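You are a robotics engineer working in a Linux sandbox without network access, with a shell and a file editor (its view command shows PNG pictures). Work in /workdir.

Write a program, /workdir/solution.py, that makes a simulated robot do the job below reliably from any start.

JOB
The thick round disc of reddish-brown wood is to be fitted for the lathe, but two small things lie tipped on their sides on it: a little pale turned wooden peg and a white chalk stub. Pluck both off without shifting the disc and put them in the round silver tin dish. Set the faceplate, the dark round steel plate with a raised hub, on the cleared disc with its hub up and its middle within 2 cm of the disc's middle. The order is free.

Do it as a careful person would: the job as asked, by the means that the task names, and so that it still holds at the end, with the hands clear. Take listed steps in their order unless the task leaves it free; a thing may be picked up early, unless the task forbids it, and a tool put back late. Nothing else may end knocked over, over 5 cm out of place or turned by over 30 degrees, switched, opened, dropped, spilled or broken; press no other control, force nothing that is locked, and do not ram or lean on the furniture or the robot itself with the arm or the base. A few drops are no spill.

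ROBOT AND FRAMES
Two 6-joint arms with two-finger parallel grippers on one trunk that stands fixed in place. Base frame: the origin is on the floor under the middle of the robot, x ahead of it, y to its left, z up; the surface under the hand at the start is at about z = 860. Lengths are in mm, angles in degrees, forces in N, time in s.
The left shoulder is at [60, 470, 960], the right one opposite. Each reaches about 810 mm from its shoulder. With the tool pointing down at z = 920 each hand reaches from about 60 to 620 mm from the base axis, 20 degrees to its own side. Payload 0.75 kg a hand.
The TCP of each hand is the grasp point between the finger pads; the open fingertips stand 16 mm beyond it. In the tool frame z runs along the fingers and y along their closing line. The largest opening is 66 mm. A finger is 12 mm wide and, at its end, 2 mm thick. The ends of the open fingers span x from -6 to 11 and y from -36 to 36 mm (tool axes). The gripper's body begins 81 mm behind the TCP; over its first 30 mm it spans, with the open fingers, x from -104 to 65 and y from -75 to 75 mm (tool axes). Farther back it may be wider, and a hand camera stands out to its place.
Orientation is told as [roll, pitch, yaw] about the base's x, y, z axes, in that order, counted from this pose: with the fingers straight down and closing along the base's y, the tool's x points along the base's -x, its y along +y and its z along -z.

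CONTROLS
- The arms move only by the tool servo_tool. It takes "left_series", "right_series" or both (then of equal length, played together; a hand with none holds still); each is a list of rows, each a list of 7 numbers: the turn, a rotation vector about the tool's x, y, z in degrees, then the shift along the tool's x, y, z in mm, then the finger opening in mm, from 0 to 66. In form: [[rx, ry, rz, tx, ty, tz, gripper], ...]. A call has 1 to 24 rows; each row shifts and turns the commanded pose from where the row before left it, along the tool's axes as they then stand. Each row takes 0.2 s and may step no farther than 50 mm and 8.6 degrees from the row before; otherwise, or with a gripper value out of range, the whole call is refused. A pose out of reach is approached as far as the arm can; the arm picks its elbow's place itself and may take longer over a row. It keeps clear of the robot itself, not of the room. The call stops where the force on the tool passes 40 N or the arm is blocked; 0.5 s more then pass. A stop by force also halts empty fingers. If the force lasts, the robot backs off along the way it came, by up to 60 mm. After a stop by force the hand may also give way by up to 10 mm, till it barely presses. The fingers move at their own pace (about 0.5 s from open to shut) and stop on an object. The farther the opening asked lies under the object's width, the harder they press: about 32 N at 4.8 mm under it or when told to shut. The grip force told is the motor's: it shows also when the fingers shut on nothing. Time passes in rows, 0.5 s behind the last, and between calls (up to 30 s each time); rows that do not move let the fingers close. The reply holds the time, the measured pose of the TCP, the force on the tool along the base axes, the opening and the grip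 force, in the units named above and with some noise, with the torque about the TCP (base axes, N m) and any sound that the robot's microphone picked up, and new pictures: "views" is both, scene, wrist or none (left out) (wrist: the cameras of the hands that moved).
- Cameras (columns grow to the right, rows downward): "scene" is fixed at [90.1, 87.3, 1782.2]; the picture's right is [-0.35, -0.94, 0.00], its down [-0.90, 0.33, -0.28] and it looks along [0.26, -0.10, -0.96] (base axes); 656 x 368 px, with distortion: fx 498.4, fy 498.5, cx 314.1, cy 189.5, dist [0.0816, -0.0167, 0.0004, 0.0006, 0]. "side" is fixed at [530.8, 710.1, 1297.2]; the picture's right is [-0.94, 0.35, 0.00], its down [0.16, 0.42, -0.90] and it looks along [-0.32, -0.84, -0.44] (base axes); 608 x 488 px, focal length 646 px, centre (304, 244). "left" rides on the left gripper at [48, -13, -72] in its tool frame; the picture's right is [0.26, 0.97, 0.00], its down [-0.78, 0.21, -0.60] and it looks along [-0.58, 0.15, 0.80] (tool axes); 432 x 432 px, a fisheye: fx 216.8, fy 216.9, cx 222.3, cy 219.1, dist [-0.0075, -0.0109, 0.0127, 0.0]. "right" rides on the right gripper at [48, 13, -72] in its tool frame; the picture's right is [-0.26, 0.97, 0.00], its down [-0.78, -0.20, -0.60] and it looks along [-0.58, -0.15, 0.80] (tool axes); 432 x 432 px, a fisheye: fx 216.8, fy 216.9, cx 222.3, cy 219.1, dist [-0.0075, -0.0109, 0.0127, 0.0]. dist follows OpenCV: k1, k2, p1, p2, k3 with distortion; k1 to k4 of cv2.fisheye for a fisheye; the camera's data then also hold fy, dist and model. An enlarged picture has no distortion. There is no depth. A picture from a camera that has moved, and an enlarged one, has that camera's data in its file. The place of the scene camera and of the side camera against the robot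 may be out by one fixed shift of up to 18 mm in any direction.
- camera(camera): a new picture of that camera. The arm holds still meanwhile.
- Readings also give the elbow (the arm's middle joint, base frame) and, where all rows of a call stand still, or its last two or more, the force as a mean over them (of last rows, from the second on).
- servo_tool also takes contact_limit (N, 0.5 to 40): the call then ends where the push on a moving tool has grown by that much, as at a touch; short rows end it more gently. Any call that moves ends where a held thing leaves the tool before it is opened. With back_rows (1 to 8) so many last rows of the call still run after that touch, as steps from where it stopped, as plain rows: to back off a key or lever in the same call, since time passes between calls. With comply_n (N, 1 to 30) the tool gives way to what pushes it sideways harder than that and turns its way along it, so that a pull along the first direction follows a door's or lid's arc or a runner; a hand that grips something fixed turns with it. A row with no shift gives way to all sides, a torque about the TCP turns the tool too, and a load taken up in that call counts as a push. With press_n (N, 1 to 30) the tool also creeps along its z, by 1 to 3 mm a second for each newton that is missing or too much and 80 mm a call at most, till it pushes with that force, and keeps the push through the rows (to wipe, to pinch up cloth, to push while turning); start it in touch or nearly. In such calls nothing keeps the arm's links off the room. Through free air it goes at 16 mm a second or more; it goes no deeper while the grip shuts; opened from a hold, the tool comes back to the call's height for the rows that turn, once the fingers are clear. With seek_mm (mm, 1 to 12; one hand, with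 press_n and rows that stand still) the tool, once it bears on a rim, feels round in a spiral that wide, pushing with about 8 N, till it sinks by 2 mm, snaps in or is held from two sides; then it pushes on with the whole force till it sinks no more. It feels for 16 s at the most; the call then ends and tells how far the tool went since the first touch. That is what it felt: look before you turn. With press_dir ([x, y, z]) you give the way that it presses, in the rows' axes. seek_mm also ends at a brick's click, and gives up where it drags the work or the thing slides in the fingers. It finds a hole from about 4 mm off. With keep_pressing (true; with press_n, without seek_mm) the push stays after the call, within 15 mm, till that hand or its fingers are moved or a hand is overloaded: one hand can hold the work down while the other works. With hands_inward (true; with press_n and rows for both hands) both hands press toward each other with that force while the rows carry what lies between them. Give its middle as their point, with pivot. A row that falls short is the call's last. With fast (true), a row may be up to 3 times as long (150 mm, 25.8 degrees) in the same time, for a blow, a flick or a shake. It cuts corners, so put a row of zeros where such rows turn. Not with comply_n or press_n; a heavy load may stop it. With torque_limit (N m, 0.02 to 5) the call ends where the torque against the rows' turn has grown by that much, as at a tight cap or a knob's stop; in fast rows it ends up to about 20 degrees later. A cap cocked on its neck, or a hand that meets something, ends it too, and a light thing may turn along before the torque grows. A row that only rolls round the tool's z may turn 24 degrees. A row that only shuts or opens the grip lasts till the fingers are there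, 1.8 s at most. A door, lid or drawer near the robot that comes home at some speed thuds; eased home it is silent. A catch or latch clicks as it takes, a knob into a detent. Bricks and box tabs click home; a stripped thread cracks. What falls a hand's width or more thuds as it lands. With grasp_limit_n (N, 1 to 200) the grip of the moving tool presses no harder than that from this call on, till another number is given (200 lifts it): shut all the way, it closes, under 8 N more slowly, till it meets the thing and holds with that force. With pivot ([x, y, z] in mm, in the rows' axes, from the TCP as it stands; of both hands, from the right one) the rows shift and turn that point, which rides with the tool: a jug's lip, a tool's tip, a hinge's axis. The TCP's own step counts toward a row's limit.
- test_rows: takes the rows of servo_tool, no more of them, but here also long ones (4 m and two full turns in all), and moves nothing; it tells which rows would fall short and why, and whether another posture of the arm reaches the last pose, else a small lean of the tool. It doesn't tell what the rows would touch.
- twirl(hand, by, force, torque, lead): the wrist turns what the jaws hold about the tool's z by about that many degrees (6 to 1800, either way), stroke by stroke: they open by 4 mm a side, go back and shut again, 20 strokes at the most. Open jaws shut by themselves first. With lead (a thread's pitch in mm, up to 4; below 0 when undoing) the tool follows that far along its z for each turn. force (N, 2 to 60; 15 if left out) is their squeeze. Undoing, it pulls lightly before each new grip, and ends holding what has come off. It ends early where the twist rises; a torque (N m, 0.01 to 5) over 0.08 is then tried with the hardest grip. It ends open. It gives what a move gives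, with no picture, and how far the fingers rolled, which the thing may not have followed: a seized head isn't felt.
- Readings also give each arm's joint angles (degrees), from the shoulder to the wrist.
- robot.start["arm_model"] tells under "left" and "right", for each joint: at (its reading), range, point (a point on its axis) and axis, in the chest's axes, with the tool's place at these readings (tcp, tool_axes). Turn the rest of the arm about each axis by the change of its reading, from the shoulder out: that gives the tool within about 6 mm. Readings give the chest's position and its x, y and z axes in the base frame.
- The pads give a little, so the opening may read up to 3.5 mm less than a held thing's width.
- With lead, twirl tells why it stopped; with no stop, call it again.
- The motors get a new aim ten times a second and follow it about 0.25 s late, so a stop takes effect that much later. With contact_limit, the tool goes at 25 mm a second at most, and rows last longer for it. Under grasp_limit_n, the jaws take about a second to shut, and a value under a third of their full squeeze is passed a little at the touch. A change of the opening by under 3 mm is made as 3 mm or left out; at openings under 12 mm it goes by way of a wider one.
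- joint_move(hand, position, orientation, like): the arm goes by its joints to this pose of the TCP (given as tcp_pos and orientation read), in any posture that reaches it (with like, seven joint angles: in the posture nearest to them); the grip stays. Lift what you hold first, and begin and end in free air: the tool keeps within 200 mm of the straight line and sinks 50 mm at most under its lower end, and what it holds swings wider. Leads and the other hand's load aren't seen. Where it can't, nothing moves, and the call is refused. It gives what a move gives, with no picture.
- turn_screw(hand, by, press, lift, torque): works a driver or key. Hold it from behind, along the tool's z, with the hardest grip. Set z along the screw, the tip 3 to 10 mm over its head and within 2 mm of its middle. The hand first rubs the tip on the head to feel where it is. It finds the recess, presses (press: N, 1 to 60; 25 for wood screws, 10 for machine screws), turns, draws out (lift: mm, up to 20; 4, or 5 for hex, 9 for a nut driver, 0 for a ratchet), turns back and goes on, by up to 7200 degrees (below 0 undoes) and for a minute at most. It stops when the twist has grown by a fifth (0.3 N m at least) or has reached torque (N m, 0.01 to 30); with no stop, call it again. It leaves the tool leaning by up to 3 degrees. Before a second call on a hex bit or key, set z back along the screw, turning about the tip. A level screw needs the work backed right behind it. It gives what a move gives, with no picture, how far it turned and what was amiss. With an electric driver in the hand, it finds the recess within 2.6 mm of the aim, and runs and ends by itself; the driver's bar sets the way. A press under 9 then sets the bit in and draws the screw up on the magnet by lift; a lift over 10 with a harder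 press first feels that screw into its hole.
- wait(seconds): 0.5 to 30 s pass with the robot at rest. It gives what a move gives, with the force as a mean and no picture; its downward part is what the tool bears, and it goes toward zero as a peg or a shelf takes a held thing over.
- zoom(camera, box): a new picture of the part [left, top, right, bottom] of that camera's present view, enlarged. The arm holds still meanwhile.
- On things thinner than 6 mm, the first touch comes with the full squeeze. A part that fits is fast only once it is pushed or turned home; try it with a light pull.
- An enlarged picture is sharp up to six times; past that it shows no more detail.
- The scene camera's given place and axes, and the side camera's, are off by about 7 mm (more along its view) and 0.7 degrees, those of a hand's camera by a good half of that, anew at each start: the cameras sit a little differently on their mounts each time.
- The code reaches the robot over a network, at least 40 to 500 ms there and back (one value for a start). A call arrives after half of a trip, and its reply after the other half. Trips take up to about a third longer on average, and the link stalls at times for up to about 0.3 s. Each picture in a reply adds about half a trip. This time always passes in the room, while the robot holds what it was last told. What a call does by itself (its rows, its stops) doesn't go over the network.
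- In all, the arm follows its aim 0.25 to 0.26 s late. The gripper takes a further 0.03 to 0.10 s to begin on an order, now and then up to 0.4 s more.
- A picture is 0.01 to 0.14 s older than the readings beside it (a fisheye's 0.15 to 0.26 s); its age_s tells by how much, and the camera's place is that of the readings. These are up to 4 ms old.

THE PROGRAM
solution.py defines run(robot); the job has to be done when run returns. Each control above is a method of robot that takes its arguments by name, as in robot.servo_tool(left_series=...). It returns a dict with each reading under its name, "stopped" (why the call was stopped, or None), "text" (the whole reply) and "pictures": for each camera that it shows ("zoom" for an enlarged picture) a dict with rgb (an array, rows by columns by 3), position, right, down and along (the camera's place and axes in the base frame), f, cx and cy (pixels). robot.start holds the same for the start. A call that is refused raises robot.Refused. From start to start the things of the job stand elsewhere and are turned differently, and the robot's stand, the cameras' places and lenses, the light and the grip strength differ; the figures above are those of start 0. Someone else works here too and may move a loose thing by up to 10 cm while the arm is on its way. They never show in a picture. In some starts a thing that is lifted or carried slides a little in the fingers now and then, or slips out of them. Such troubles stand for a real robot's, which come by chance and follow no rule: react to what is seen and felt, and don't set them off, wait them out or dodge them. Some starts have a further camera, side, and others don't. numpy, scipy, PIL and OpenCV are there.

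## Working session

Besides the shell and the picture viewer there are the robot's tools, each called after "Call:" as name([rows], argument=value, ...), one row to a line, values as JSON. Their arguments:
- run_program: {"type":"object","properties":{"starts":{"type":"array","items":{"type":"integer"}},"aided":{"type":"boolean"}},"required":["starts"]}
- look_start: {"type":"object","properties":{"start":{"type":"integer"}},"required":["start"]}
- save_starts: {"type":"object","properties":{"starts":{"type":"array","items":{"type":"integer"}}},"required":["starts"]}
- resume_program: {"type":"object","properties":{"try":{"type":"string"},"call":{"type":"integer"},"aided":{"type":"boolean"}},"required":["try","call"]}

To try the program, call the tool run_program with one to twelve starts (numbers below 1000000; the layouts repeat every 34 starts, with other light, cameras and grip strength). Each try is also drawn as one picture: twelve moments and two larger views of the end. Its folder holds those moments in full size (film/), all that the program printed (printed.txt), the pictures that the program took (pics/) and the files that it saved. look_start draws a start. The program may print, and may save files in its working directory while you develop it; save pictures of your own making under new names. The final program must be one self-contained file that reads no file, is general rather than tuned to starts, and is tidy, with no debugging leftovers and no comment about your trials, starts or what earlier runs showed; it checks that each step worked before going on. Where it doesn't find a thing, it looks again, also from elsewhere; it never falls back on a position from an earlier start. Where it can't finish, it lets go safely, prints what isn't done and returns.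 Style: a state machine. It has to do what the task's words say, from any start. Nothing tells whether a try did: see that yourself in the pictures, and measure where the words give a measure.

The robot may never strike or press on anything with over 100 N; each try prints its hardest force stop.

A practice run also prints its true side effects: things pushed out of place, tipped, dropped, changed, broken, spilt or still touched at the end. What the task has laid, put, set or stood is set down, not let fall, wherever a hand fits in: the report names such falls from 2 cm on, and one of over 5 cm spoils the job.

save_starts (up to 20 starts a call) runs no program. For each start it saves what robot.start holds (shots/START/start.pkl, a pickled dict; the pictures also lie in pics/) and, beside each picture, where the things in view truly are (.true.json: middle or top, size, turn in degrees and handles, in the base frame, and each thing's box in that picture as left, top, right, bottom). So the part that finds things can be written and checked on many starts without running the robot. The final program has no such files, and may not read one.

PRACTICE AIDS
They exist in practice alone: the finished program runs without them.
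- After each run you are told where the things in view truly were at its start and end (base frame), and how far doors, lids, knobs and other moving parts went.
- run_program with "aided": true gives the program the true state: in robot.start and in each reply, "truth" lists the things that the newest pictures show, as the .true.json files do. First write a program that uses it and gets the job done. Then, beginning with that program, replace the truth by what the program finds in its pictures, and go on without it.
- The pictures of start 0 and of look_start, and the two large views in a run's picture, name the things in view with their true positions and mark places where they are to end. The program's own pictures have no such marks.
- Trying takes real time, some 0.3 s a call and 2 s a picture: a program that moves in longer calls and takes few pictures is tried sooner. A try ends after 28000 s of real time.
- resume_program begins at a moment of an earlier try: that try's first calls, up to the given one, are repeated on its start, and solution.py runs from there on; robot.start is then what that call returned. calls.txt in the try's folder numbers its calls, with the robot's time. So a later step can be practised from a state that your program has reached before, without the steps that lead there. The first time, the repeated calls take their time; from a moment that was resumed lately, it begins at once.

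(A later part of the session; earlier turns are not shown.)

```bash
cd /workdir; cat > dev/mont.py <<'E'
import sys,cv2,numpy as np
def mont(files,cols,out,scale=1.0,labels=None):
    ims=[cv2.imread(f) if isinstance(f,str) else f for f in files]
    ims=[cv2.resize(i,None,fx=scale,fy=scale,interpolation=cv2.INTER_AREA if scale<1 else cv2.INTER_CUBIC) for i in ims]
    h=max(i.shape[0] for i in ims); w=max(i.shape[1] for i in ims)
    rows=(len(ims)+cols-1)//cols
    M=np.zeros((rows*h,cols*w,3),np.uint8)
    for k,i in enumerate(ims):
        r,c=divmod(k,cols); M[r*h:r*h+i.shape[0],c*w:c*w+i.shape[1]]=i
        l=labels[k] if labels else (files[k][-28:] if isinstance(files[k],str) else '')
        cv2.putText(M,str(l),(c*w+3,r*h+14),0,0.45,(0,255,255),1)
    cv2.imwrite(out,M)
if __name__=='__main__':
    mont(sys.argv[4:],int(sys.argv[2]),sys.argv[1],float(sys.argv[3]))
E
python3 dev/mont.py dev/m.png 3 1 $(for s in 0 1 2 3 4 5 6 7 8 9 10 11; do echo shots/$s/pics/000_scene.png; done)
python3 - <<'E'
import pickle,os,numpy as np
np.set_printoptions(suppress=True,precision=2,linewidth=200)
for s in range(40):
    st=pickle.load(open(f'/workdir/shots/{s}/start.pkl','rb'))
    p=st['pictures']['scene']; q=st['pictures']['side']
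    print(s,st['left_tcp_pos'],st['right_tcp_pos'],st['chest position'],p['position'],p['along'],p['f'],p['rgb'].shape,q['position'],st['pictures']['left']['f'],st['pictures']['left']['rgb'].shape)
E
```

```text
0 [265.0, 118.8, 1128.1] [315.0, -162.1, 1082.6] [-0.1, -0.0, 960.0] [  90.1   87.3 1782.2] [ 0.26 -0.1  -0.96] 498.4 (368, 656, 3) [ 530.8  710.1 1297.2] 216.8 (432, 432, 3)
1 [272.8, 100.3, 1081.3] [264.5, -118.4, 1081.5] [-0.2, -0.0, 960.0] [ 333.2 -198.3 1769.2] [-0.02  0.18 -0.98] 473.8 (368, 656, 3) [ 379.3  639.4 1283.6] 216.8 (432, 432, 3)
2 [282.1, 69.1, 1081.0] [306.6, -176.0, 1108.9] [0.1, -0.0, 959.9] [ 386.8   95.1 1817.7] [-0.24 -0.13 -0.96] 498.4 (368, 656, 3) [ 823.9 -455.5 1291.8] 216.8 (432, 432, 3)
3 [283.8, 212.3, 1133.8] [290.1, -17.4, 1082.2] [0.1, -0.2, 960.0] [ 542.8   98.6 1839.4] [-0.29 -0.03 -0.96] 498.4 (368, 656, 3) [ 602.   819.6 1257.3] 216.8 (432, 432, 3)
4 [305.9, 178.7, 1082.5] [274.8, -92.5, 1080.9] [0.0, -0.1, 960.0] [ 666.8  187.  2121.9] [-0.37 -0.15 -0.92] 498.4 (368, 656, 3) [ 545.9 -720.6 1181.1] 216.8 (432, 432, 3)
5 [267.1, 112.9, 1082.4] [266.0, -115.7, 1081.6] [0.0, -0.1, 959.9] [ 411.7  181.6 2178.5] [-0.18 -0.12 -0.98] 498.4 (368, 656, 3) [ 981.6 -101.3 1292.1] 216.8 (432, 432, 3)
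6 [278.2, 84.2, 1116.6] [306.3, -177.2, 1081.9] [0.0, -0.1, 960.3] [ 515.9 -179.2 2144.8] [-0.15  0.11 -0.98] 498.4 (368, 656, 3) [ 538.6 -779.4 1222.1] 216.8 (432, 432, 3)
7 [338.6, 246.0, 1083.2] [282.8, -66.5, 1081.5] [0.0, 0.1, 960.0] [ 272.4  385.8 1807.7] [-0.06 -0.35 -0.93] 395.6 (368, 656, 3) [1002.1   66.6 1358.3] 216.8 (432, 432, 3)
8 [262.7, 124.3, 1119.5] [272.5, -99.5, 1081.9] [0.0, -0.1, 960.0] [ 394.5 -174.  1870.6] [ 0.01  0.17 -0.98] 322.6 (368, 656, 3) [1029.3  217.5 1386.6] 216.8 (432, 432, 3)
9 [311.5, 169.9, 1082.3] [277.7, -84.0, 1081.3] [0.1, 0.0, 960.0] [ 484.4  -60.5 1745.6] [-0.3   0.12 -0.95] 497.0 (368, 656, 3) [ 969.9  171.2 1171. ] 216.8 (432, 432, 3)
10 [331.2, 256.6, 1116.9] [281.9, -68.3, 1081.4] [-0.1, 0.0, 960.1] [  68.6  110.2 1838.4] [ 0.21 -0.05 -0.98] 498.4 (368, 656, 3) [ 482.9  851.  1268.1] 216.8 (432, 432, 3)
11 [266.6, 115.6, 1081.3] [268.8, -109.6, 1082.3] [-0.1, 0.0, 960.1] [ 334.7  136.4 1841.3] [-0.08 -0.12 -0.99] 415.9 (368, 656, 3) [ 826.1 -491.3 1232.7] 216.8 (432, 432, 3)
12 [269.9, 106.8, 1102.4] [268.3, -111.2, 1081.9] [0.0, 0.1, 960.0] [ 518.9  -69.2 1791.8] [-0.29  0.12 -0.95] 498.4 (368, 656, 3) [-225.1  613.6 1367.9] 216.8 (432, 432, 3)
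13 [267.4, 113.8, 1082.1] [277.7, -83.3, 1101.5] [-0.1, 0.2, 959.8] [ 425.6 -183.8 1787. ] [-0.13  0.24 -0.96] 383.5 (368, 656, 3) [ 401.6  741.2 1226.2] 216.8 (432, 432, 3)
14 [289.0, 205.5, 1151.0] [285.6, -51.6, 1081.1] [-0.1, -0.1, 960.1] [ 426.7  -15.5 2200.7] [-0.16  0.05 -0.98] 498.4 (368, 656, 3) [ 526.5  818.3 1262.6] 216.8 (432, 432, 3)
15 [279.3, 78.7, 1080.7] [307.8, -175.5, 1081.9] [0.1, 0.2, 960.1] [ 310.6   18.  1780.8] [-0.11 -0.09 -0.99] 347.2 (368, 656, 3) [-264.2 -544.3 1231.2] 216.8 (432, 432, 3)
16 [315.1, 162.8, 1082.5] [272.8, -98.9, 1081.8] [0.1, 0.0, 959.9] [ 547.   105.  1741.8] [-0.35 -0.18 -0.92] 498.4 (368, 656, 3) [-335.6  805.5 1431.1] 216.8 (432, 432, 3)
17 [274.3, 94.7, 1082.1] [302.1, -185.2, 1135.8] [0.0, 0.1, 960.1] [ -16.2  136.5 1731.3] [ 0.29 -0.19 -0.94] 436.5 (368, 656, 3) [-256.4 -542.5 1190.6] 216.8 (432, 432, 3)
18 [271.8, 103.0, 1102.1] [274.4, -93.8, 1082.2] [-0.0, -0.1, 960.0] [ 593.5 -127.5 2146.2] [-0.28  0.11 -0.95] 498.4 (368, 656, 3) [ 864.9  876.7 1517.6] 216.8 (432, 432, 3)
19 [310.0, 171.2, 1082.7] [263.3, -122.4, 1081.6] [0.0, 0.0, 960.0] [ 440.9  -23.4 1823.3] [-0.2   0.08 -0.98] 498.4 (368, 656, 3) [ 204.2 -739.9 1197.3] 216.8 (432, 432, 3)
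20 [276.9, 87.5, 1081.2] [316.6, -158.6, 1082.1] [0.2, -0.0, 959.9] [ 538.2  165.1 2106. ] [-0.24 -0.17 -0.96] 498.4 (368, 656, 3) [ 705.5 -926.  1493.8] 216.8 (432, 432, 3)
21 [305.2, 180.5, 1082.7] [275.3, -92.9, 1081.3] [-0.1, 0.2, 960.0] [ 347.1  -90.8 1815.8] [ 0.04  0.12 -0.99] 375.8 (368, 656, 3) [ 663.5  609.  1299.5] 216.8 (432, 432, 3)
22 [265.5, 116.2, 1081.6] [262.9, -122.8, 1081.6] [-0.1, -0.1, 959.9] [ 468.6   76.4 1796.4] [-0.29 -0.16 -0.94] 481.9 (368, 656, 3) [ 581.7  654.4 1258.9] 216.8 (432, 432, 3)
23 [264.7, 120.2, 1109.1] [281.4, -70.4, 1081.1] [0.1, -0.0, 959.8] [ 330.6  230.1 1847.3] [-0.12 -0.23 -0.97] 474.8 (368, 656, 3) [ 434.3  829.  1265. ] 216.8 (432, 432, 3)
24 [275.8, 90.7, 1081.2] [264.2, -120.2, 1123.3] [-0.2, 0.0, 960.0] [ 539.5  -18.  2131. ] [-0.26 -0.01 -0.97] 498.4 (368, 656, 3) [ 262.4  728.3 1184.4] 216.8 (432, 432, 3)
25 [305.0, 181.1, 1105.2] [282.0, -68.4, 1110.5] [-0.1, 0.0, 960.1] [ 439.1   43.2 1876. ] [-0.19  0.01 -0.98] 498.4 (368, 656, 3) [ 837.1 -564.7 1180.1] 216.8 (432, 432, 3)
26 [305.9, 179.7, 1082.6] [281.7, -68.4, 1080.9] [-0.0, -0.1, 960.0] [ 486.5 -180.5 2139.1] [-0.22  0.2  -0.95] 498.4 (368, 656, 3) [ 312.5  880.6 1205.1] 216.8 (432, 432, 3)
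27 [313.6, 164.7, 1082.3] [277.4, -84.4, 1081.4] [-0.1, 0.1, 959.9] [ 483.8   84.  1794.8] [-0.35 -0.14 -0.92] 473.9 (368, 656, 3) [-304.6  461.8 1337.6] 216.8 (432, 432, 3)
28 [300.0, 189.4, 1083.0] [281.9, -68.4, 1081.4] [0.1, -0.2, 960.0] [ 415.3   30.5 1877.6] [-0.13  0.07 -0.99] 397.8 (368, 656, 3) [ 303.7  869.1 1263.3] 216.8 (432, 432, 3)
29 [271.0, 104.3, 1081.3] [303.8, -181.2, 1081.7] [-0.1, 0.0, 960.0] [ 525.4 -129.6 2114. ] [-0.24  0.08 -0.97] 498.4 (368, 656, 3) [-179.7  532.3 1203.4] 216.8 (432, 432, 3)
30 [304.8, 180.5, 1081.7] [287.6, -38.4, 1080.7] [-0.2, -0.0, 960.1] [ 571.    36.4 1772. ] [-0.38  0.06 -0.92] 498.4 (368, 656, 3) [ 678.5 -562.4 1207.9] 216.8 (432, 432, 3)
31 [312.0, 167.6, 1081.3] [271.6, -102.1, 1110.4] [-0.0, 0.0, 959.8] [ 483.5 -136.9 2176.4] [-0.17  0.13 -0.98] 498.4 (368, 656, 3) [ 787.6  571.5 1351. ] 216.8 (432, 432, 3)
32 [277.3, 85.8, 1081.4] [309.2, -173.4, 1082.0] [0.2, -0.1, 959.9] [ 407.9  -85.7 1868.9] [-0.19  0.08 -0.98] 400.9 (368, 656, 3) [1017.  -114.2 1371.6] 216.8 (432, 432, 3)
33 [289.8, 204.2, 1113.8] [281.9, -69.0, 1080.8] [0.1, -0.1, 960.1] [ 480.4 -145.9 1762. ] [-0.26  0.23 -0.94] 393.7 (368, 656, 3) [ 242.2  841.9 1207.2] 216.8 (432, 432, 3)
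34 [267.5, 112.8, 1082.1] [270.4, -104.0, 1082.2] [-0.0, 0.0, 960.0] [ 568.7  -43.4 1756.2] [-0.35  0.11 -0.93] 498.4 (368, 656, 3) [ 717.  -571.8 1244.1] 216.8 (432, 432, 3)
35 [267.5, 113.3, 1111.5] [271.1, -103.2, 1113.8] [-0.0, -0.0, 960.1] [ 528.6 -235.9 1735.2] [-0.15  0.28 -0.95] 430.3 (368, 656, 3) [ 826.8  471.4 1204.4] 216.8 (432, 432, 3)
36 [274.9, 92.8, 1081.7] [313.5, -163.6, 1082.3] [-0.1, -0.1, 960.1] [ 484.9  146.1 1782.9] [-0.35 -0.19 -0.92] 498.4 (368, 656, 3) [  530.5 -1078.9  1232.1] 216.8 (432, 432, 3)
37 [323.6, 265.4, 1128.3] [289.9, -19.7, 1082.6] [0.0, 0.0, 959.9] [ 384.7  131.  1871.8] [-0.08 -0.11 -0.99] 297.3 (368, 656, 3) [ 768.9 -568.6 1245.4] 216.8 (432, 432, 3)
38 [313.9, 164.4, 1082.4] [262.1, -124.2, 1103.6] [0.0, -0.0, 960.1] [ 458.4  174.5 1814.8] [-0.29 -0.2  -0.94] 418.6 (368, 656, 3) [ 718.1 -610.8 1278.8] 216.8 (432, 432, 3)
39 [312.7, 165.8, 1105.4] [267.9, -111.5, 1127.1] [-0.1, 0.2, 959.9] [ 244.1  289.9 1815.7] [-0.05 -0.28 -0.96] 392.0 (368, 656, 3) [ 979.4 -118.2 1286. ] 216.8 (432, 432, 3)
```

View /workdir/dev/m.png

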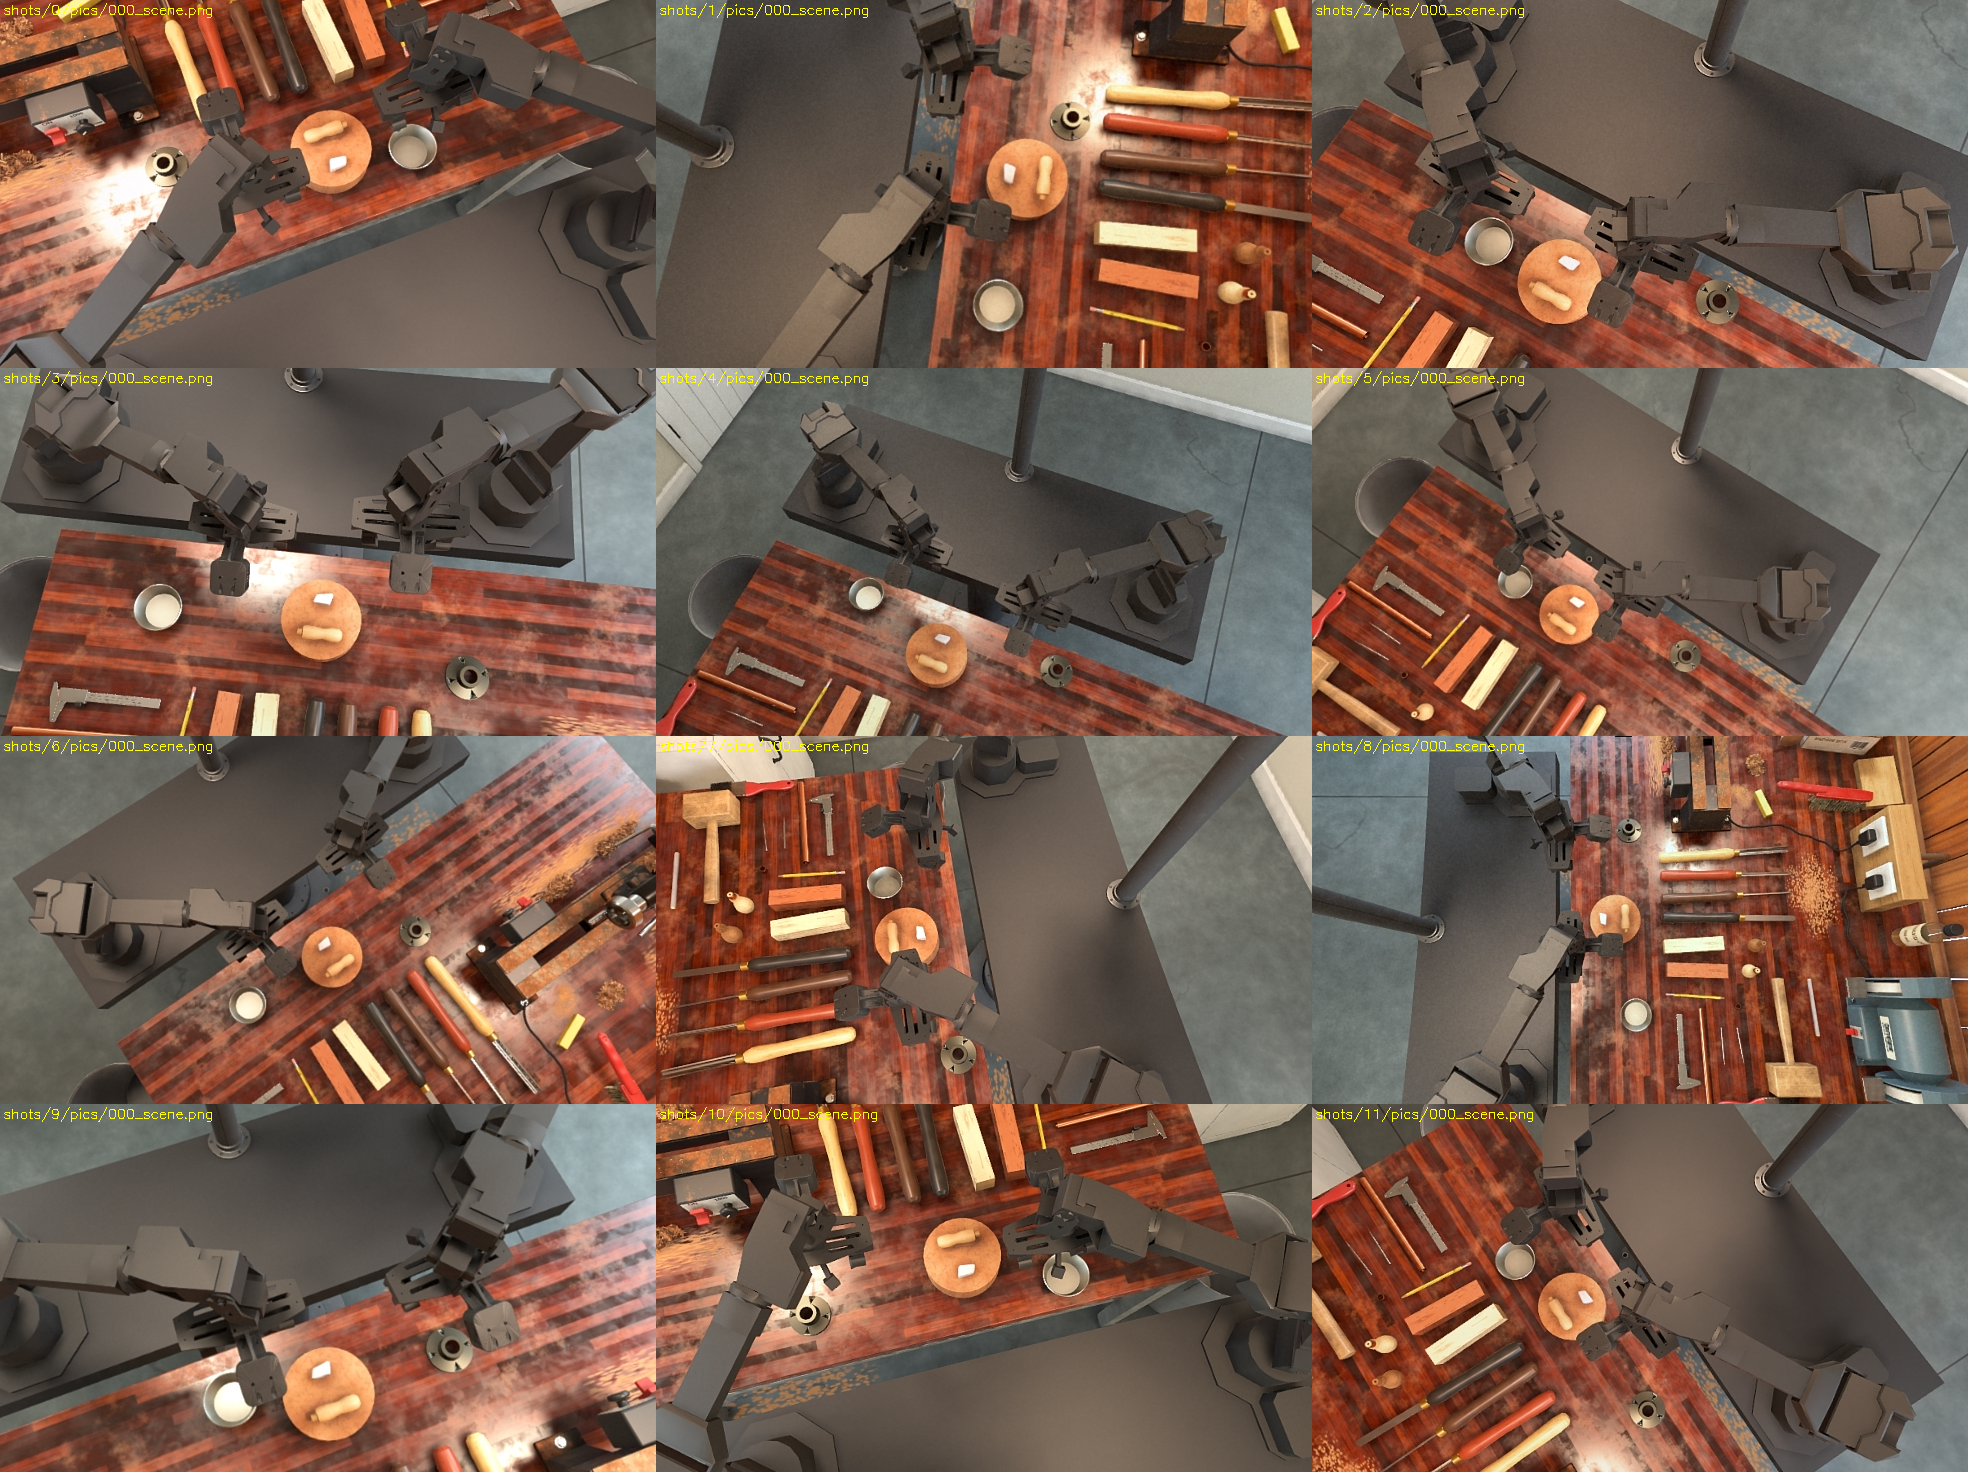

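```bash
cd /workdir; cat > solution.py <<'E'
import numpy as np, pickle
from scipy.spatial.transform import Rotation as Rot
R0=np.diag([-1.,1,-1])
def rot(o): return Rot.from_euler('xyz',o,degrees=True).as_matrix()@R0
def rows_to(p0,Ra,p1,Rb,g,step=30,turn=8):
    rv=Rot.from_matrix(Ra.T@Rb).as_rotvec()
    n=int(max(1,np.ceil(np.linalg.norm(p1-p0)/step),np.ceil(np.degrees(np.linalg.norm(rv))/turn)))
    rows=[];R=Ra
    for i in range(n):
        t=R.T@(p1-p0)/n
        rows.append([*np.degrees(rv/n),*t,g]); R=R@Rot.from_rotvec(rv/n).as_matrix()
    return [[float(x) for x in r] for r in rows]
def run(robot):
    s=robot.start
    T={t['name']:t for t in s['truth']} if isinstance(s['truth'],list) else s['truth']
    print(type(s['truth']), s['truth'] if not isinstance(s['truth'],list) else '')
    r=robot.zoom(camera='side',box=[140,190,260,320]); print(r['text'])
    print({k:v for k,v in r['pictures']['zoom'].items() if k!='rgb'}, r['pictures']['zoom']['rgb'].shape)
    robot.zoom(camera='side',box=[140,390,250,488])
    robot.zoom(camera='side',box=[260,0,420,150])
    robot.zoom(camera='scene',box=[280,100,450,200])
    def go(h,p,o,g=66,views='none'):
        nonlocal r
        rows=rows_to(np.array(r[h+'_tcp_pos']),rot(r[h+'_orientation']),np.array(p,float),rot(o),g)
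        r=robot.servo_tool(**{h+'_series':rows},views=views)
        print('go',h,p,o,'->',r['clock'],r[h+'_tcp_pos'],r[h+'_orientation'],r[h+'_wrist_force'],r['stopped'],r[h+'_joint angles'])
    go('left',[440,252,1000],[0,0,0])
    print(r['text'])
    go('left',[440,252,1000],[0,0,0])
    go('left',[440,252,1000],[0,0,0],views='both')
    go('left',[458,252,930],[0,0,0],views='both')
    robot.zoom(camera='side',box=[120,300,300,488])
    go('left',[300,300,1050],[0,0,0])
    go('right',[324,-197,960],[0,0,0],views='both')
    go('right',[324,-197,1020],[0,0,0])
    go('right',[370,-50,1020],[0,0,90],views='both')
    go('right',[370,-50,1020],[0,0,90],views='both')
    go('right',[400,-50,970],[0,0,90],views='both')
    robot.zoom(camera='side',box=[100,100,300,320])
    go('right',[400,-50,970],[0,0,90],g=25,views='both')
    robot.zoom(camera='side',box=[100,100,300,320])
    go('right',[400,-50,970],[0,0,90],g=0,views='both')
    robot.zoom(camera='side',box=[100,100,300,320])
    r=robot.zoom(camera='right',box=[120,100,330,310]); print(r['text'])
    print({k:v for k,v in r['pictures']['zoom'].items() if k!='rgb'}, r['pictures']['zoom']['rgb'].shape)
    print([k for k in r], dir(robot))
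E
```

```text
(no output)
```

Call:
run_program(starts=[0], aided=true)

```text
start 0: the program crashed; ended at 0 s after 4 calls; force stops 0; side effects: none; picture: runs/003_start0/film.png
truly, at the start (base frame, mm): small turned peg middle [400.0, -51.0, 922.0], turned -90.0 degrees; tin dish middle [324.0, -197.0, 878.0], turned 4.0 degrees; chalk stub middle [335.0, -50.0, 920.0], turned -90.0 degrees; lathe faceplate middle [458.0, 252.0, 874.0], turned 26.0 degrees; cherry bowl blank middle [370.0, -50.0, 885.0], turned -90.0 degrees; maple blank middle [600.0, -130.0, 880.0], turned 2.0 degrees; cherry blank middle [605.0, -205.0, 880.0], turned -3.0 degrees; pencil middle [600.0, -280.0, 864.0], turned -5.0 degrees; speed dial middle [532.0, 344.0, 967.0], turned to 0.0 degrees (shut 0.0, open 270.0); lathe switch middle [537.0, 392.0, 965.0], turned to -16.0 degrees (shut -16.0, open 16.0); sliding caliper middle [564.0, -430.0, 863.0], turned 90.0 degrees
truly, at the end (base frame, mm): small turned peg middle [400.0, -51.0, 922.0], turned -90.0 degrees; tin dish middle [324.0, -197.0, 878.0], turned 4.0 degrees; chalk stub middle [335.0, -50.0, 920.0], turned -90.0 degrees; lathe faceplate middle [458.0, 252.0, 874.0], turned 26.0 degrees; cherry bowl blank middle [370.0, -50.0, 885.0], turned -90.0 degrees; maple blank middle [600.0, -130.0, 880.0], turned 2.0 degrees; cherry blank middle [605.0, -205.0, 880.0], turned -3.0 degrees; pencil middle [600.0, -280.0, 864.0], turned -5.0 degrees; speed dial middle [532.0, 344.0, 967.0], turned to 0.0 degrees (shut 0.0, open 270.0); lathe switch middle [537.0, 392.0, 965.0], turned to -16.0 degrees (shut -16.0, open 16.0); sliding caliper middle [564.0, -430.0, 863.0], turned 90.0 degrees
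truly, parts that move: speed dial turns from 0 (shut) to 270 (open) degrees: 0 at the start, 0 to 0 on the way, 0 at the end; lathe switch turns from -16 (shut) to 16 (open) degrees: -16 at the start, -16 to -16 on the way, -16 at the end
<class 'list'> 
3.75 times; it has an f, cx and cy of its own
{'position': array([ 530.8,  710.1, 1297.2]), 'right': array([-0.9356,  0.3532,  0.    ]), 'down': array([ 0.1571,  0.4162, -0.8956]), 'along': array([-0.3163, -0.8379, -0.4449]), 'f': 2424.6, 'cx': 694.4, 'cy': 202.7, 'age_s': 0.118} (488, 608, 3)
Traceback (most recent call last):
  File "solution.py", line 27, in run
    go('left',[440,252,1000],[0,0,0])
    ~~^^^^^^^^^^^^^^^^^^^^^^^^^^^^^^^
  File "solution.py", line 24, in go
    rows=rows_to(np.array(r[h+'_tcp_pos']),rot(r[h+'_orientation']),np.array(p,float),rot(o),g)
                          ~^^^^^^^^^^^^^^
KeyError: 'left_tcp_pos'
```

```bash
cd /workdir; sed -i "s/    r=robot.zoom(camera='side',box=\[140,190,260,320\]); print(r\['text'\])/    r=robot.zoom(camera='side',box=[140,190,260,320]); print(r['text'],list(r))/; s/^    def go(h,p,o/    r=s\n    def go(h,p,o/" solution.py; ls -R runs | head -40
```

```text
runs:
003_start0

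runs/003_start0:
calls.txt
film
film.png
pics
printed.txt
solution.py

runs/003_start0/film:
00_0s.png
01_0s.png
02_0s.png
03_0s.png
04_0s.png
05_0s.png
06_0s.png
07_0s.png
08_0s.png
09_0s.png
10_0s.png
11_0s.png

runs/003_start0/pics:
000_left.json
000_left.png
000_right.json
000_right.png
000_scene.json
000_scene.png
000_side.json
000_side.png
001_zoom.json
001_zoom.png
002_zoom.json
002_zoom.png
003_zoom.json
003_zoom.png
```

Call:
run_program(starts=[0], aided=true)

```text
start 0: the program ran to its end; ended at 18 s after 21 calls; force stops 0; side effects: none; picture: runs/004_start0/film.png
truly, at the start (base frame, mm): small turned peg middle [400.0, -51.0, 922.0], turned -90.0 degrees; tin dish middle [324.0, -197.0, 878.0], turned 4.0 degrees; chalk stub middle [335.0, -50.0, 920.0], turned -90.0 degrees; lathe faceplate middle [458.0, 252.0, 874.0], turned 26.0 degrees; cherry bowl blank middle [370.0, -50.0, 885.0], turned -90.0 degrees; maple blank middle [600.0, -130.0, 880.0], turned 2.0 degrees; cherry blank middle [605.0, -205.0, 880.0], turned -3.0 degrees; pencil middle [600.0, -280.0, 864.0], turned -5.0 degrees; speed dial middle [532.0, 344.0, 967.0], turned to 0.0 degrees (shut 0.0, open 270.0); lathe switch middle [537.0, 392.0, 965.0], turned to -16.0 degrees (shut -16.0, open 16.0); sliding caliper middle [564.0, -430.0, 863.0], turned 90.0 degrees
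truly, at the end (base frame, mm): small turned peg middle [400.0, -51.0, 922.0], turned -90.0 degrees; tin dish middle [324.0, -197.0, 878.0], turned 4.0 degrees; chalk stub middle [335.0, -50.0, 920.0], turned -90.0 degrees; lathe faceplate middle [408.0, 211.0, 874.0], turned 29.0 degrees; cherry bowl blank middle [370.0, -50.0, 885.0], turned -90.0 degrees; maple blank middle [600.0, -130.0, 880.0], turned 2.0 degrees; speed dial middle [532.0, 344.0, 967.0], turned to 0.0 degrees (shut 0.0, open 270.0); cherry blank middle [605.0, -205.0, 880.0], turned -3.0 degrees; lathe switch middle [537.0, 392.0, 965.0], turned to -16.0 degrees (shut -16.0, open 16.0); pencil middle [600.0, -280.0, 864.0], turned -5.0 degrees; parting tool middle [711.0, 19.0, 877.0], turned 1.0 degrees; spindle gouge middle [711.0, 87.0, 877.0], turned -1.0 degrees; round-nose scraper middle [711.0, -49.0, 877.0], turned -2.0 degrees; clump of shavings before the tailstock middle [558.0, 528.0, 869.0], turned -90.0 degrees; roughing gouge middle [711.0, 155.0, 877.0], turned 2.0 degrees; tailstock screw handwheel middle [649.0, 460.0, 1129.0], turned to -0.0 degrees (shut 0.0, open 360.0)
truly, parts that move: speed dial turns from 0 (shut) to 270 (open) degrees: 0 at the start, 0 to 0 on the way, 0 at the end; lathe switch turns from -16 (shut) to 16 (open) degrees: -16 at the start, -16 to -16 on the way, -16 at the end; tailstock screw handwheel turns from 0 (shut) to 360 (open) degrees: -0 at the start, -0 to -0 on the way, -0 at the end; tailstock slides from 0 (shut) to 200 (open) mm: 0 at the start, 0 to 0 on the way, 0 at the end; caliper slider slides from 0 (shut) to 120 (open) mm: -0 at the start, -0 to -0 on the way, -0 at the end
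0.0, 1.0, 0.0], [0.0, 0.0, 1.0]]
go left [440, 252, 1000] [0, 0, 0] -> 3.5 [441.0, 253.2, 998.5] [0.0, 0.3, 0.0] [-1.7, 1.2, 4.5] None [29.6, 16.2, 0.0, 80.1, 0.2, 83.9, 29.5]
go left [440, 252, 1000] [0, 0, 0] -> 4.2 [440.6, 252.3, 996.8] [0.0, 0.2, 0.0] [6.3, -3.2, 5.8] None [29.7, 16.2, 0.0, 80.4, 0.1, 83.5, 29.7]
go left [458, 252, 930] [0, 0, 0] -> 5.5 [458.1, 249.1, 934.3] [-0.3, -0.3, 0.0] [2.1, -3.5, 5.7] None [29.0, 21.6, 0.0, 84.5, 0.1, 73.5, 28.9]
go left [300, 300, 1050] [0, 0, 0] -> 7.6 [302.1, 297.8, 1038.9] [0.7, 0.7, 0.2] [11.5, -6.7, 3.2] None [35.6, -10.9, 0.0, 106.1, -0.1, 85.8, 35.7]
go right [324, -197, 960] [0, 0, 0] -> 9.2 [324.1, -198.0, 955.1] [-0.9, 0.8, 0.1] [9.9, 12.0, 1.5] None [45.9, 7.6, 0.0, 100.8, -0.1, 72.9, 45.8]
go right [324, -197, 1020] [0, 0, 0] -> 10.4 [321.8, -198.5, 1012.5] [-0.1, 0.3, 0.1] [3.1, 0.6, -7.5] None [46.0, 4.2, 0.0, 94.0, 0.2, 82.2, 45.8]
go right [370, -50, 1020] [0, 0, 90] -> 13.3 [372.1, -50.0, 1038.7] [-1.2, -1.5, 89.2] [-14.8, -21.8, -11.0] None [53.4, 36.2, 0.0, 39.9, -0.2, 101.9, -35.9]
go right [370, -50, 1020] [0, 0, 90] -> 14.2 [370.4, -49.0, 1024.0] [-0.4, -0.1, 90.2] [-4.4, -6.9, 0.4] None [53.7, 36.9, 0.0, 41.7, -0.3, 101.1, -36.6]
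go right [400, -50, 970] [0, 0, 90] -> 15.7 [397.3, -46.8, 969.6] [0.0, 0.0, 90.5] [-7.7, -9.2, -0.7] None [51.5, 41.2, 0.0, 44.5, 0.0, 94.4, -39.1]
go right [400, -50, 970] [0, 0, 90] -> 17.1 [399.7, -49.7, 966.1] [0.3, 0.5, 90.1] [5.3, 6.6, 5.6] None [51.1, 41.4, 0.0, 44.7, -0.1, 94.5, -39.1]
go right [400, -50, 970] [0, 0, 90] -> 18.1 [400.3, -51.6, 962.8] [0.8, 0.6, 89.9] [11.7, 14.5, 4.7] None [50.8, 41.5, 0.0, 45.3, 0.2, 94.3, -39.2]
1.66 times; it has an f, cx and cy of its own
{'position': array([ 388. ,  -99.4, 1033.9]), 'right': array([-0.9657,  0.2591,  0.013 ]), 'down': array([0.2178, 0.7829, 0.5828]), 'along': array([ 0.1409,  0.5656, -0.8125]), 'f': 360.3, 'cx': 209.1, 'cy': 250.1, 'age_s': 0.207} (432, 432, 3)
['stopped', 'text', '1.66 times; it has an f, cx and cy of its own', 'truth', 'pictures'] ['Refused', '__class__', '__delattr__', '__dict__', '__dir__', '__doc__', '__eq__', '__firstlineno__', '__format__', '__ge__', '__getattr__', '__getattribute__', '__getstate__', '__gt__', '__hash__', '__init__', '__init_subclass__', '__le__', '__lt__', '__module__', '__ne__', '__new__', '__reduce__', '__reduce_ex__', '__repr__', '__setattr__', '__sizeof__', '__static_attributes__', '__str__', '__subclasshook__', '__weakref__', '_answer', '_n', 'start']
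```

```bash
cd /workdir/runs/004_start0; cat calls.txt | cut -c1-200; ls pics | grep png | tr '\n' ' '; head -c 2500 printed.txt; python3 ../../dev/mont.py ../../dev/m.png 3 1 pics/*zoom.png
```

```text
1 0.1 s zoom
2 0.2 s zoom
3 0.2 s zoom
4 0.3 s zoom
5 2.7 s servo_tool
6 3.5 s servo_tool
7 4.2 s servo_tool
8 5.5 s servo_tool
9 5.6 s zoom
10 7.6 s servo_tool
11 9.2 s servo_tool
12 10.4 s servo_tool
13 13.3 s servo_tool
14 14.2 s servo_tool
15 15.7 s servo_tool
16 15.8 s zoom
17 17.1 s servo_tool
18 17.2 s zoom
19 18.1 s servo_tool
20 18.2 s zoom
21 18.3 s zoom
000_left.png 000_right.png 000_scene.png 000_side.png 001_zoom.png 002_zoom.png 003_zoom.png 004_zoom.png 007_left.png 007_scene.png 008_left.png 008_scene.png 009_zoom.png 011_right.png 011_scene.png 013_right.png 013_scene.png 014_right.png 014_scene.png 015_right.png 015_scene.png 016_zoom.png 017_right.png 017_scene.png 018_zoom.png 019_right.png 019_scene.png 020_zoom.png 021_zoom.png <class 'list'> 
3.75 times; it has an f, cx and cy of its own ['stopped', 'text', '3.75 times; it has an f, cx and cy of its own', 'truth', 'pictures']
{'position': array([ 530.8,  710.1, 1297.2]), 'right': array([-0.9356,  0.3532,  0.    ]), 'down': array([ 0.1571,  0.4162, -0.8956]), 'along': array([-0.3163, -0.8379, -0.4449]), 'f': 2424.6, 'cx': 694.4, 'cy': 202.7, 'age_s': 0.061} (488, 608, 3)
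go left [440, 252, 1000] [0, 0, 0] -> 2.7 [439.1, 252.9, 1007.7] [-0.8, -0.4, 0.0] [1.2, -1.5, 6.8] None [29.6, 15.1, 0.0, 80.0, 0.5, 84.2, 29.5]
clock: 2.7
left_tcp_pos: [439.1, 252.9, 1007.7]
left_orientation: [-0.8, -0.4, 0.0]
left_wrist_force: [1.2, -1.5, 6.8]
left_ft_torque: [0.2, 0.23, 0.0]
left_gripper_width: 65.9
left_gripper_force: 0.0
left_joint angles: [29.6, 15.1, 0.0, 80.0, 0.5, 84.2, 29.5]
left_elbow: [178.0, 402.9, 1234.1]
right_tcp_pos: [315.1, -162.3, 1082.4]
right_orientation: [-0.5, 0.3, 0.0]
right_wrist_force: [2.2, 2.2, 3.3]
right_ft_torque: [-0.04, 0.16, 0.02]
right_gripper_width: 65.9
right_gripper_force: 0.1
right_joint angles: [50.4, 8.6, 0.0, 74.8, 0.0, 97.2, 50.3]
right_elbow: [126.1, -389.9, 1248.0]
left joints allow a turn about the tool's z of: [200.0, -140.0]
chest position: [-0.1, -0.0, 960.0]
chest axes: [[1.0, 0.0, 0.0], [0.0, 1.0, 0.0], [0.0, 0.0, 1.0]]
go left [440, 252, 1000] [0, 0, 0] -> 3.5 [441.0, 253.2, 998.5] [0.0, 0.3, 0.0] [-1.7, 1.2, 4.5] None [29.6, 16.2, 0.0, 80.1, 0.2, 83.9, 29.5]
go left [440, 252, 1000] [0, 0, 0] -> 4.2 [440.6, 252.3, 996.8] [0.0, 0.2, 0.0] [6.3, -3.2, 5.8] None [29.7, 16.2, 0.0, 80.4, 0.1, 83.5, 29.7]
go left [458, 252, 930] [0, 0, 0] -> 5.5 [458.1, 249.1, 934.3] [-0.3, -0.3, 0.0] [2.1, -3.5, 5.7] None [29.0, 21.6, 0.0, 84.5, 0.1, 73.5, 28.9]
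go left [300, 300, 1050] [0, 0, 0] -> 7.6 [302.1, 297.8, 1038.9] [0.7, 0.7, 0.2] [11.5, -6.7, 3.2] None [35.6, -10.9, 0.0, 106.1, -0.1, 85.8, 35.7]
go right [324, -197, 960] [0, 0, 0] -> 9.2 [324.1, -198.0, 955.1] [-0.9, 0.8, 0.1] [9.9, 12.0, 1.5] None [45.9, 7.6, 0.0, 100.8, -0.1, 72.9, 45.8]
go right [324, -197, 1020] [0, 0, 0] -> 10.4 [321.8, -198.5, 1012.5] [-0.1, 0.3, 0.1] [3.1, 0.6, -7.5] None [46.0, 4.2, 0.0, 94.0, 0.2, 82.2, 45.8]
go right [370, -50, 1020] [0, 0, 90] -> 13.3 [372.1, -50.0, 1038.7] [-1.2, -1.5, 89.2] [-14.8, -21.8, -11.0] None [53.4, 36.2, 0.0, 39.9, -0.2, 101.9, -35.9]
go right [370, -50, 1020] [0, 0, 90] -> 14.2 [370.4, -49.0, 1024.0] [-0.4, -0.1, 90.2] [-4.4, -6.9, 0.4] None [53.7, 36.9, 0.0, 41.7, -0.3, 101.1, -36.6]
go right [400
```

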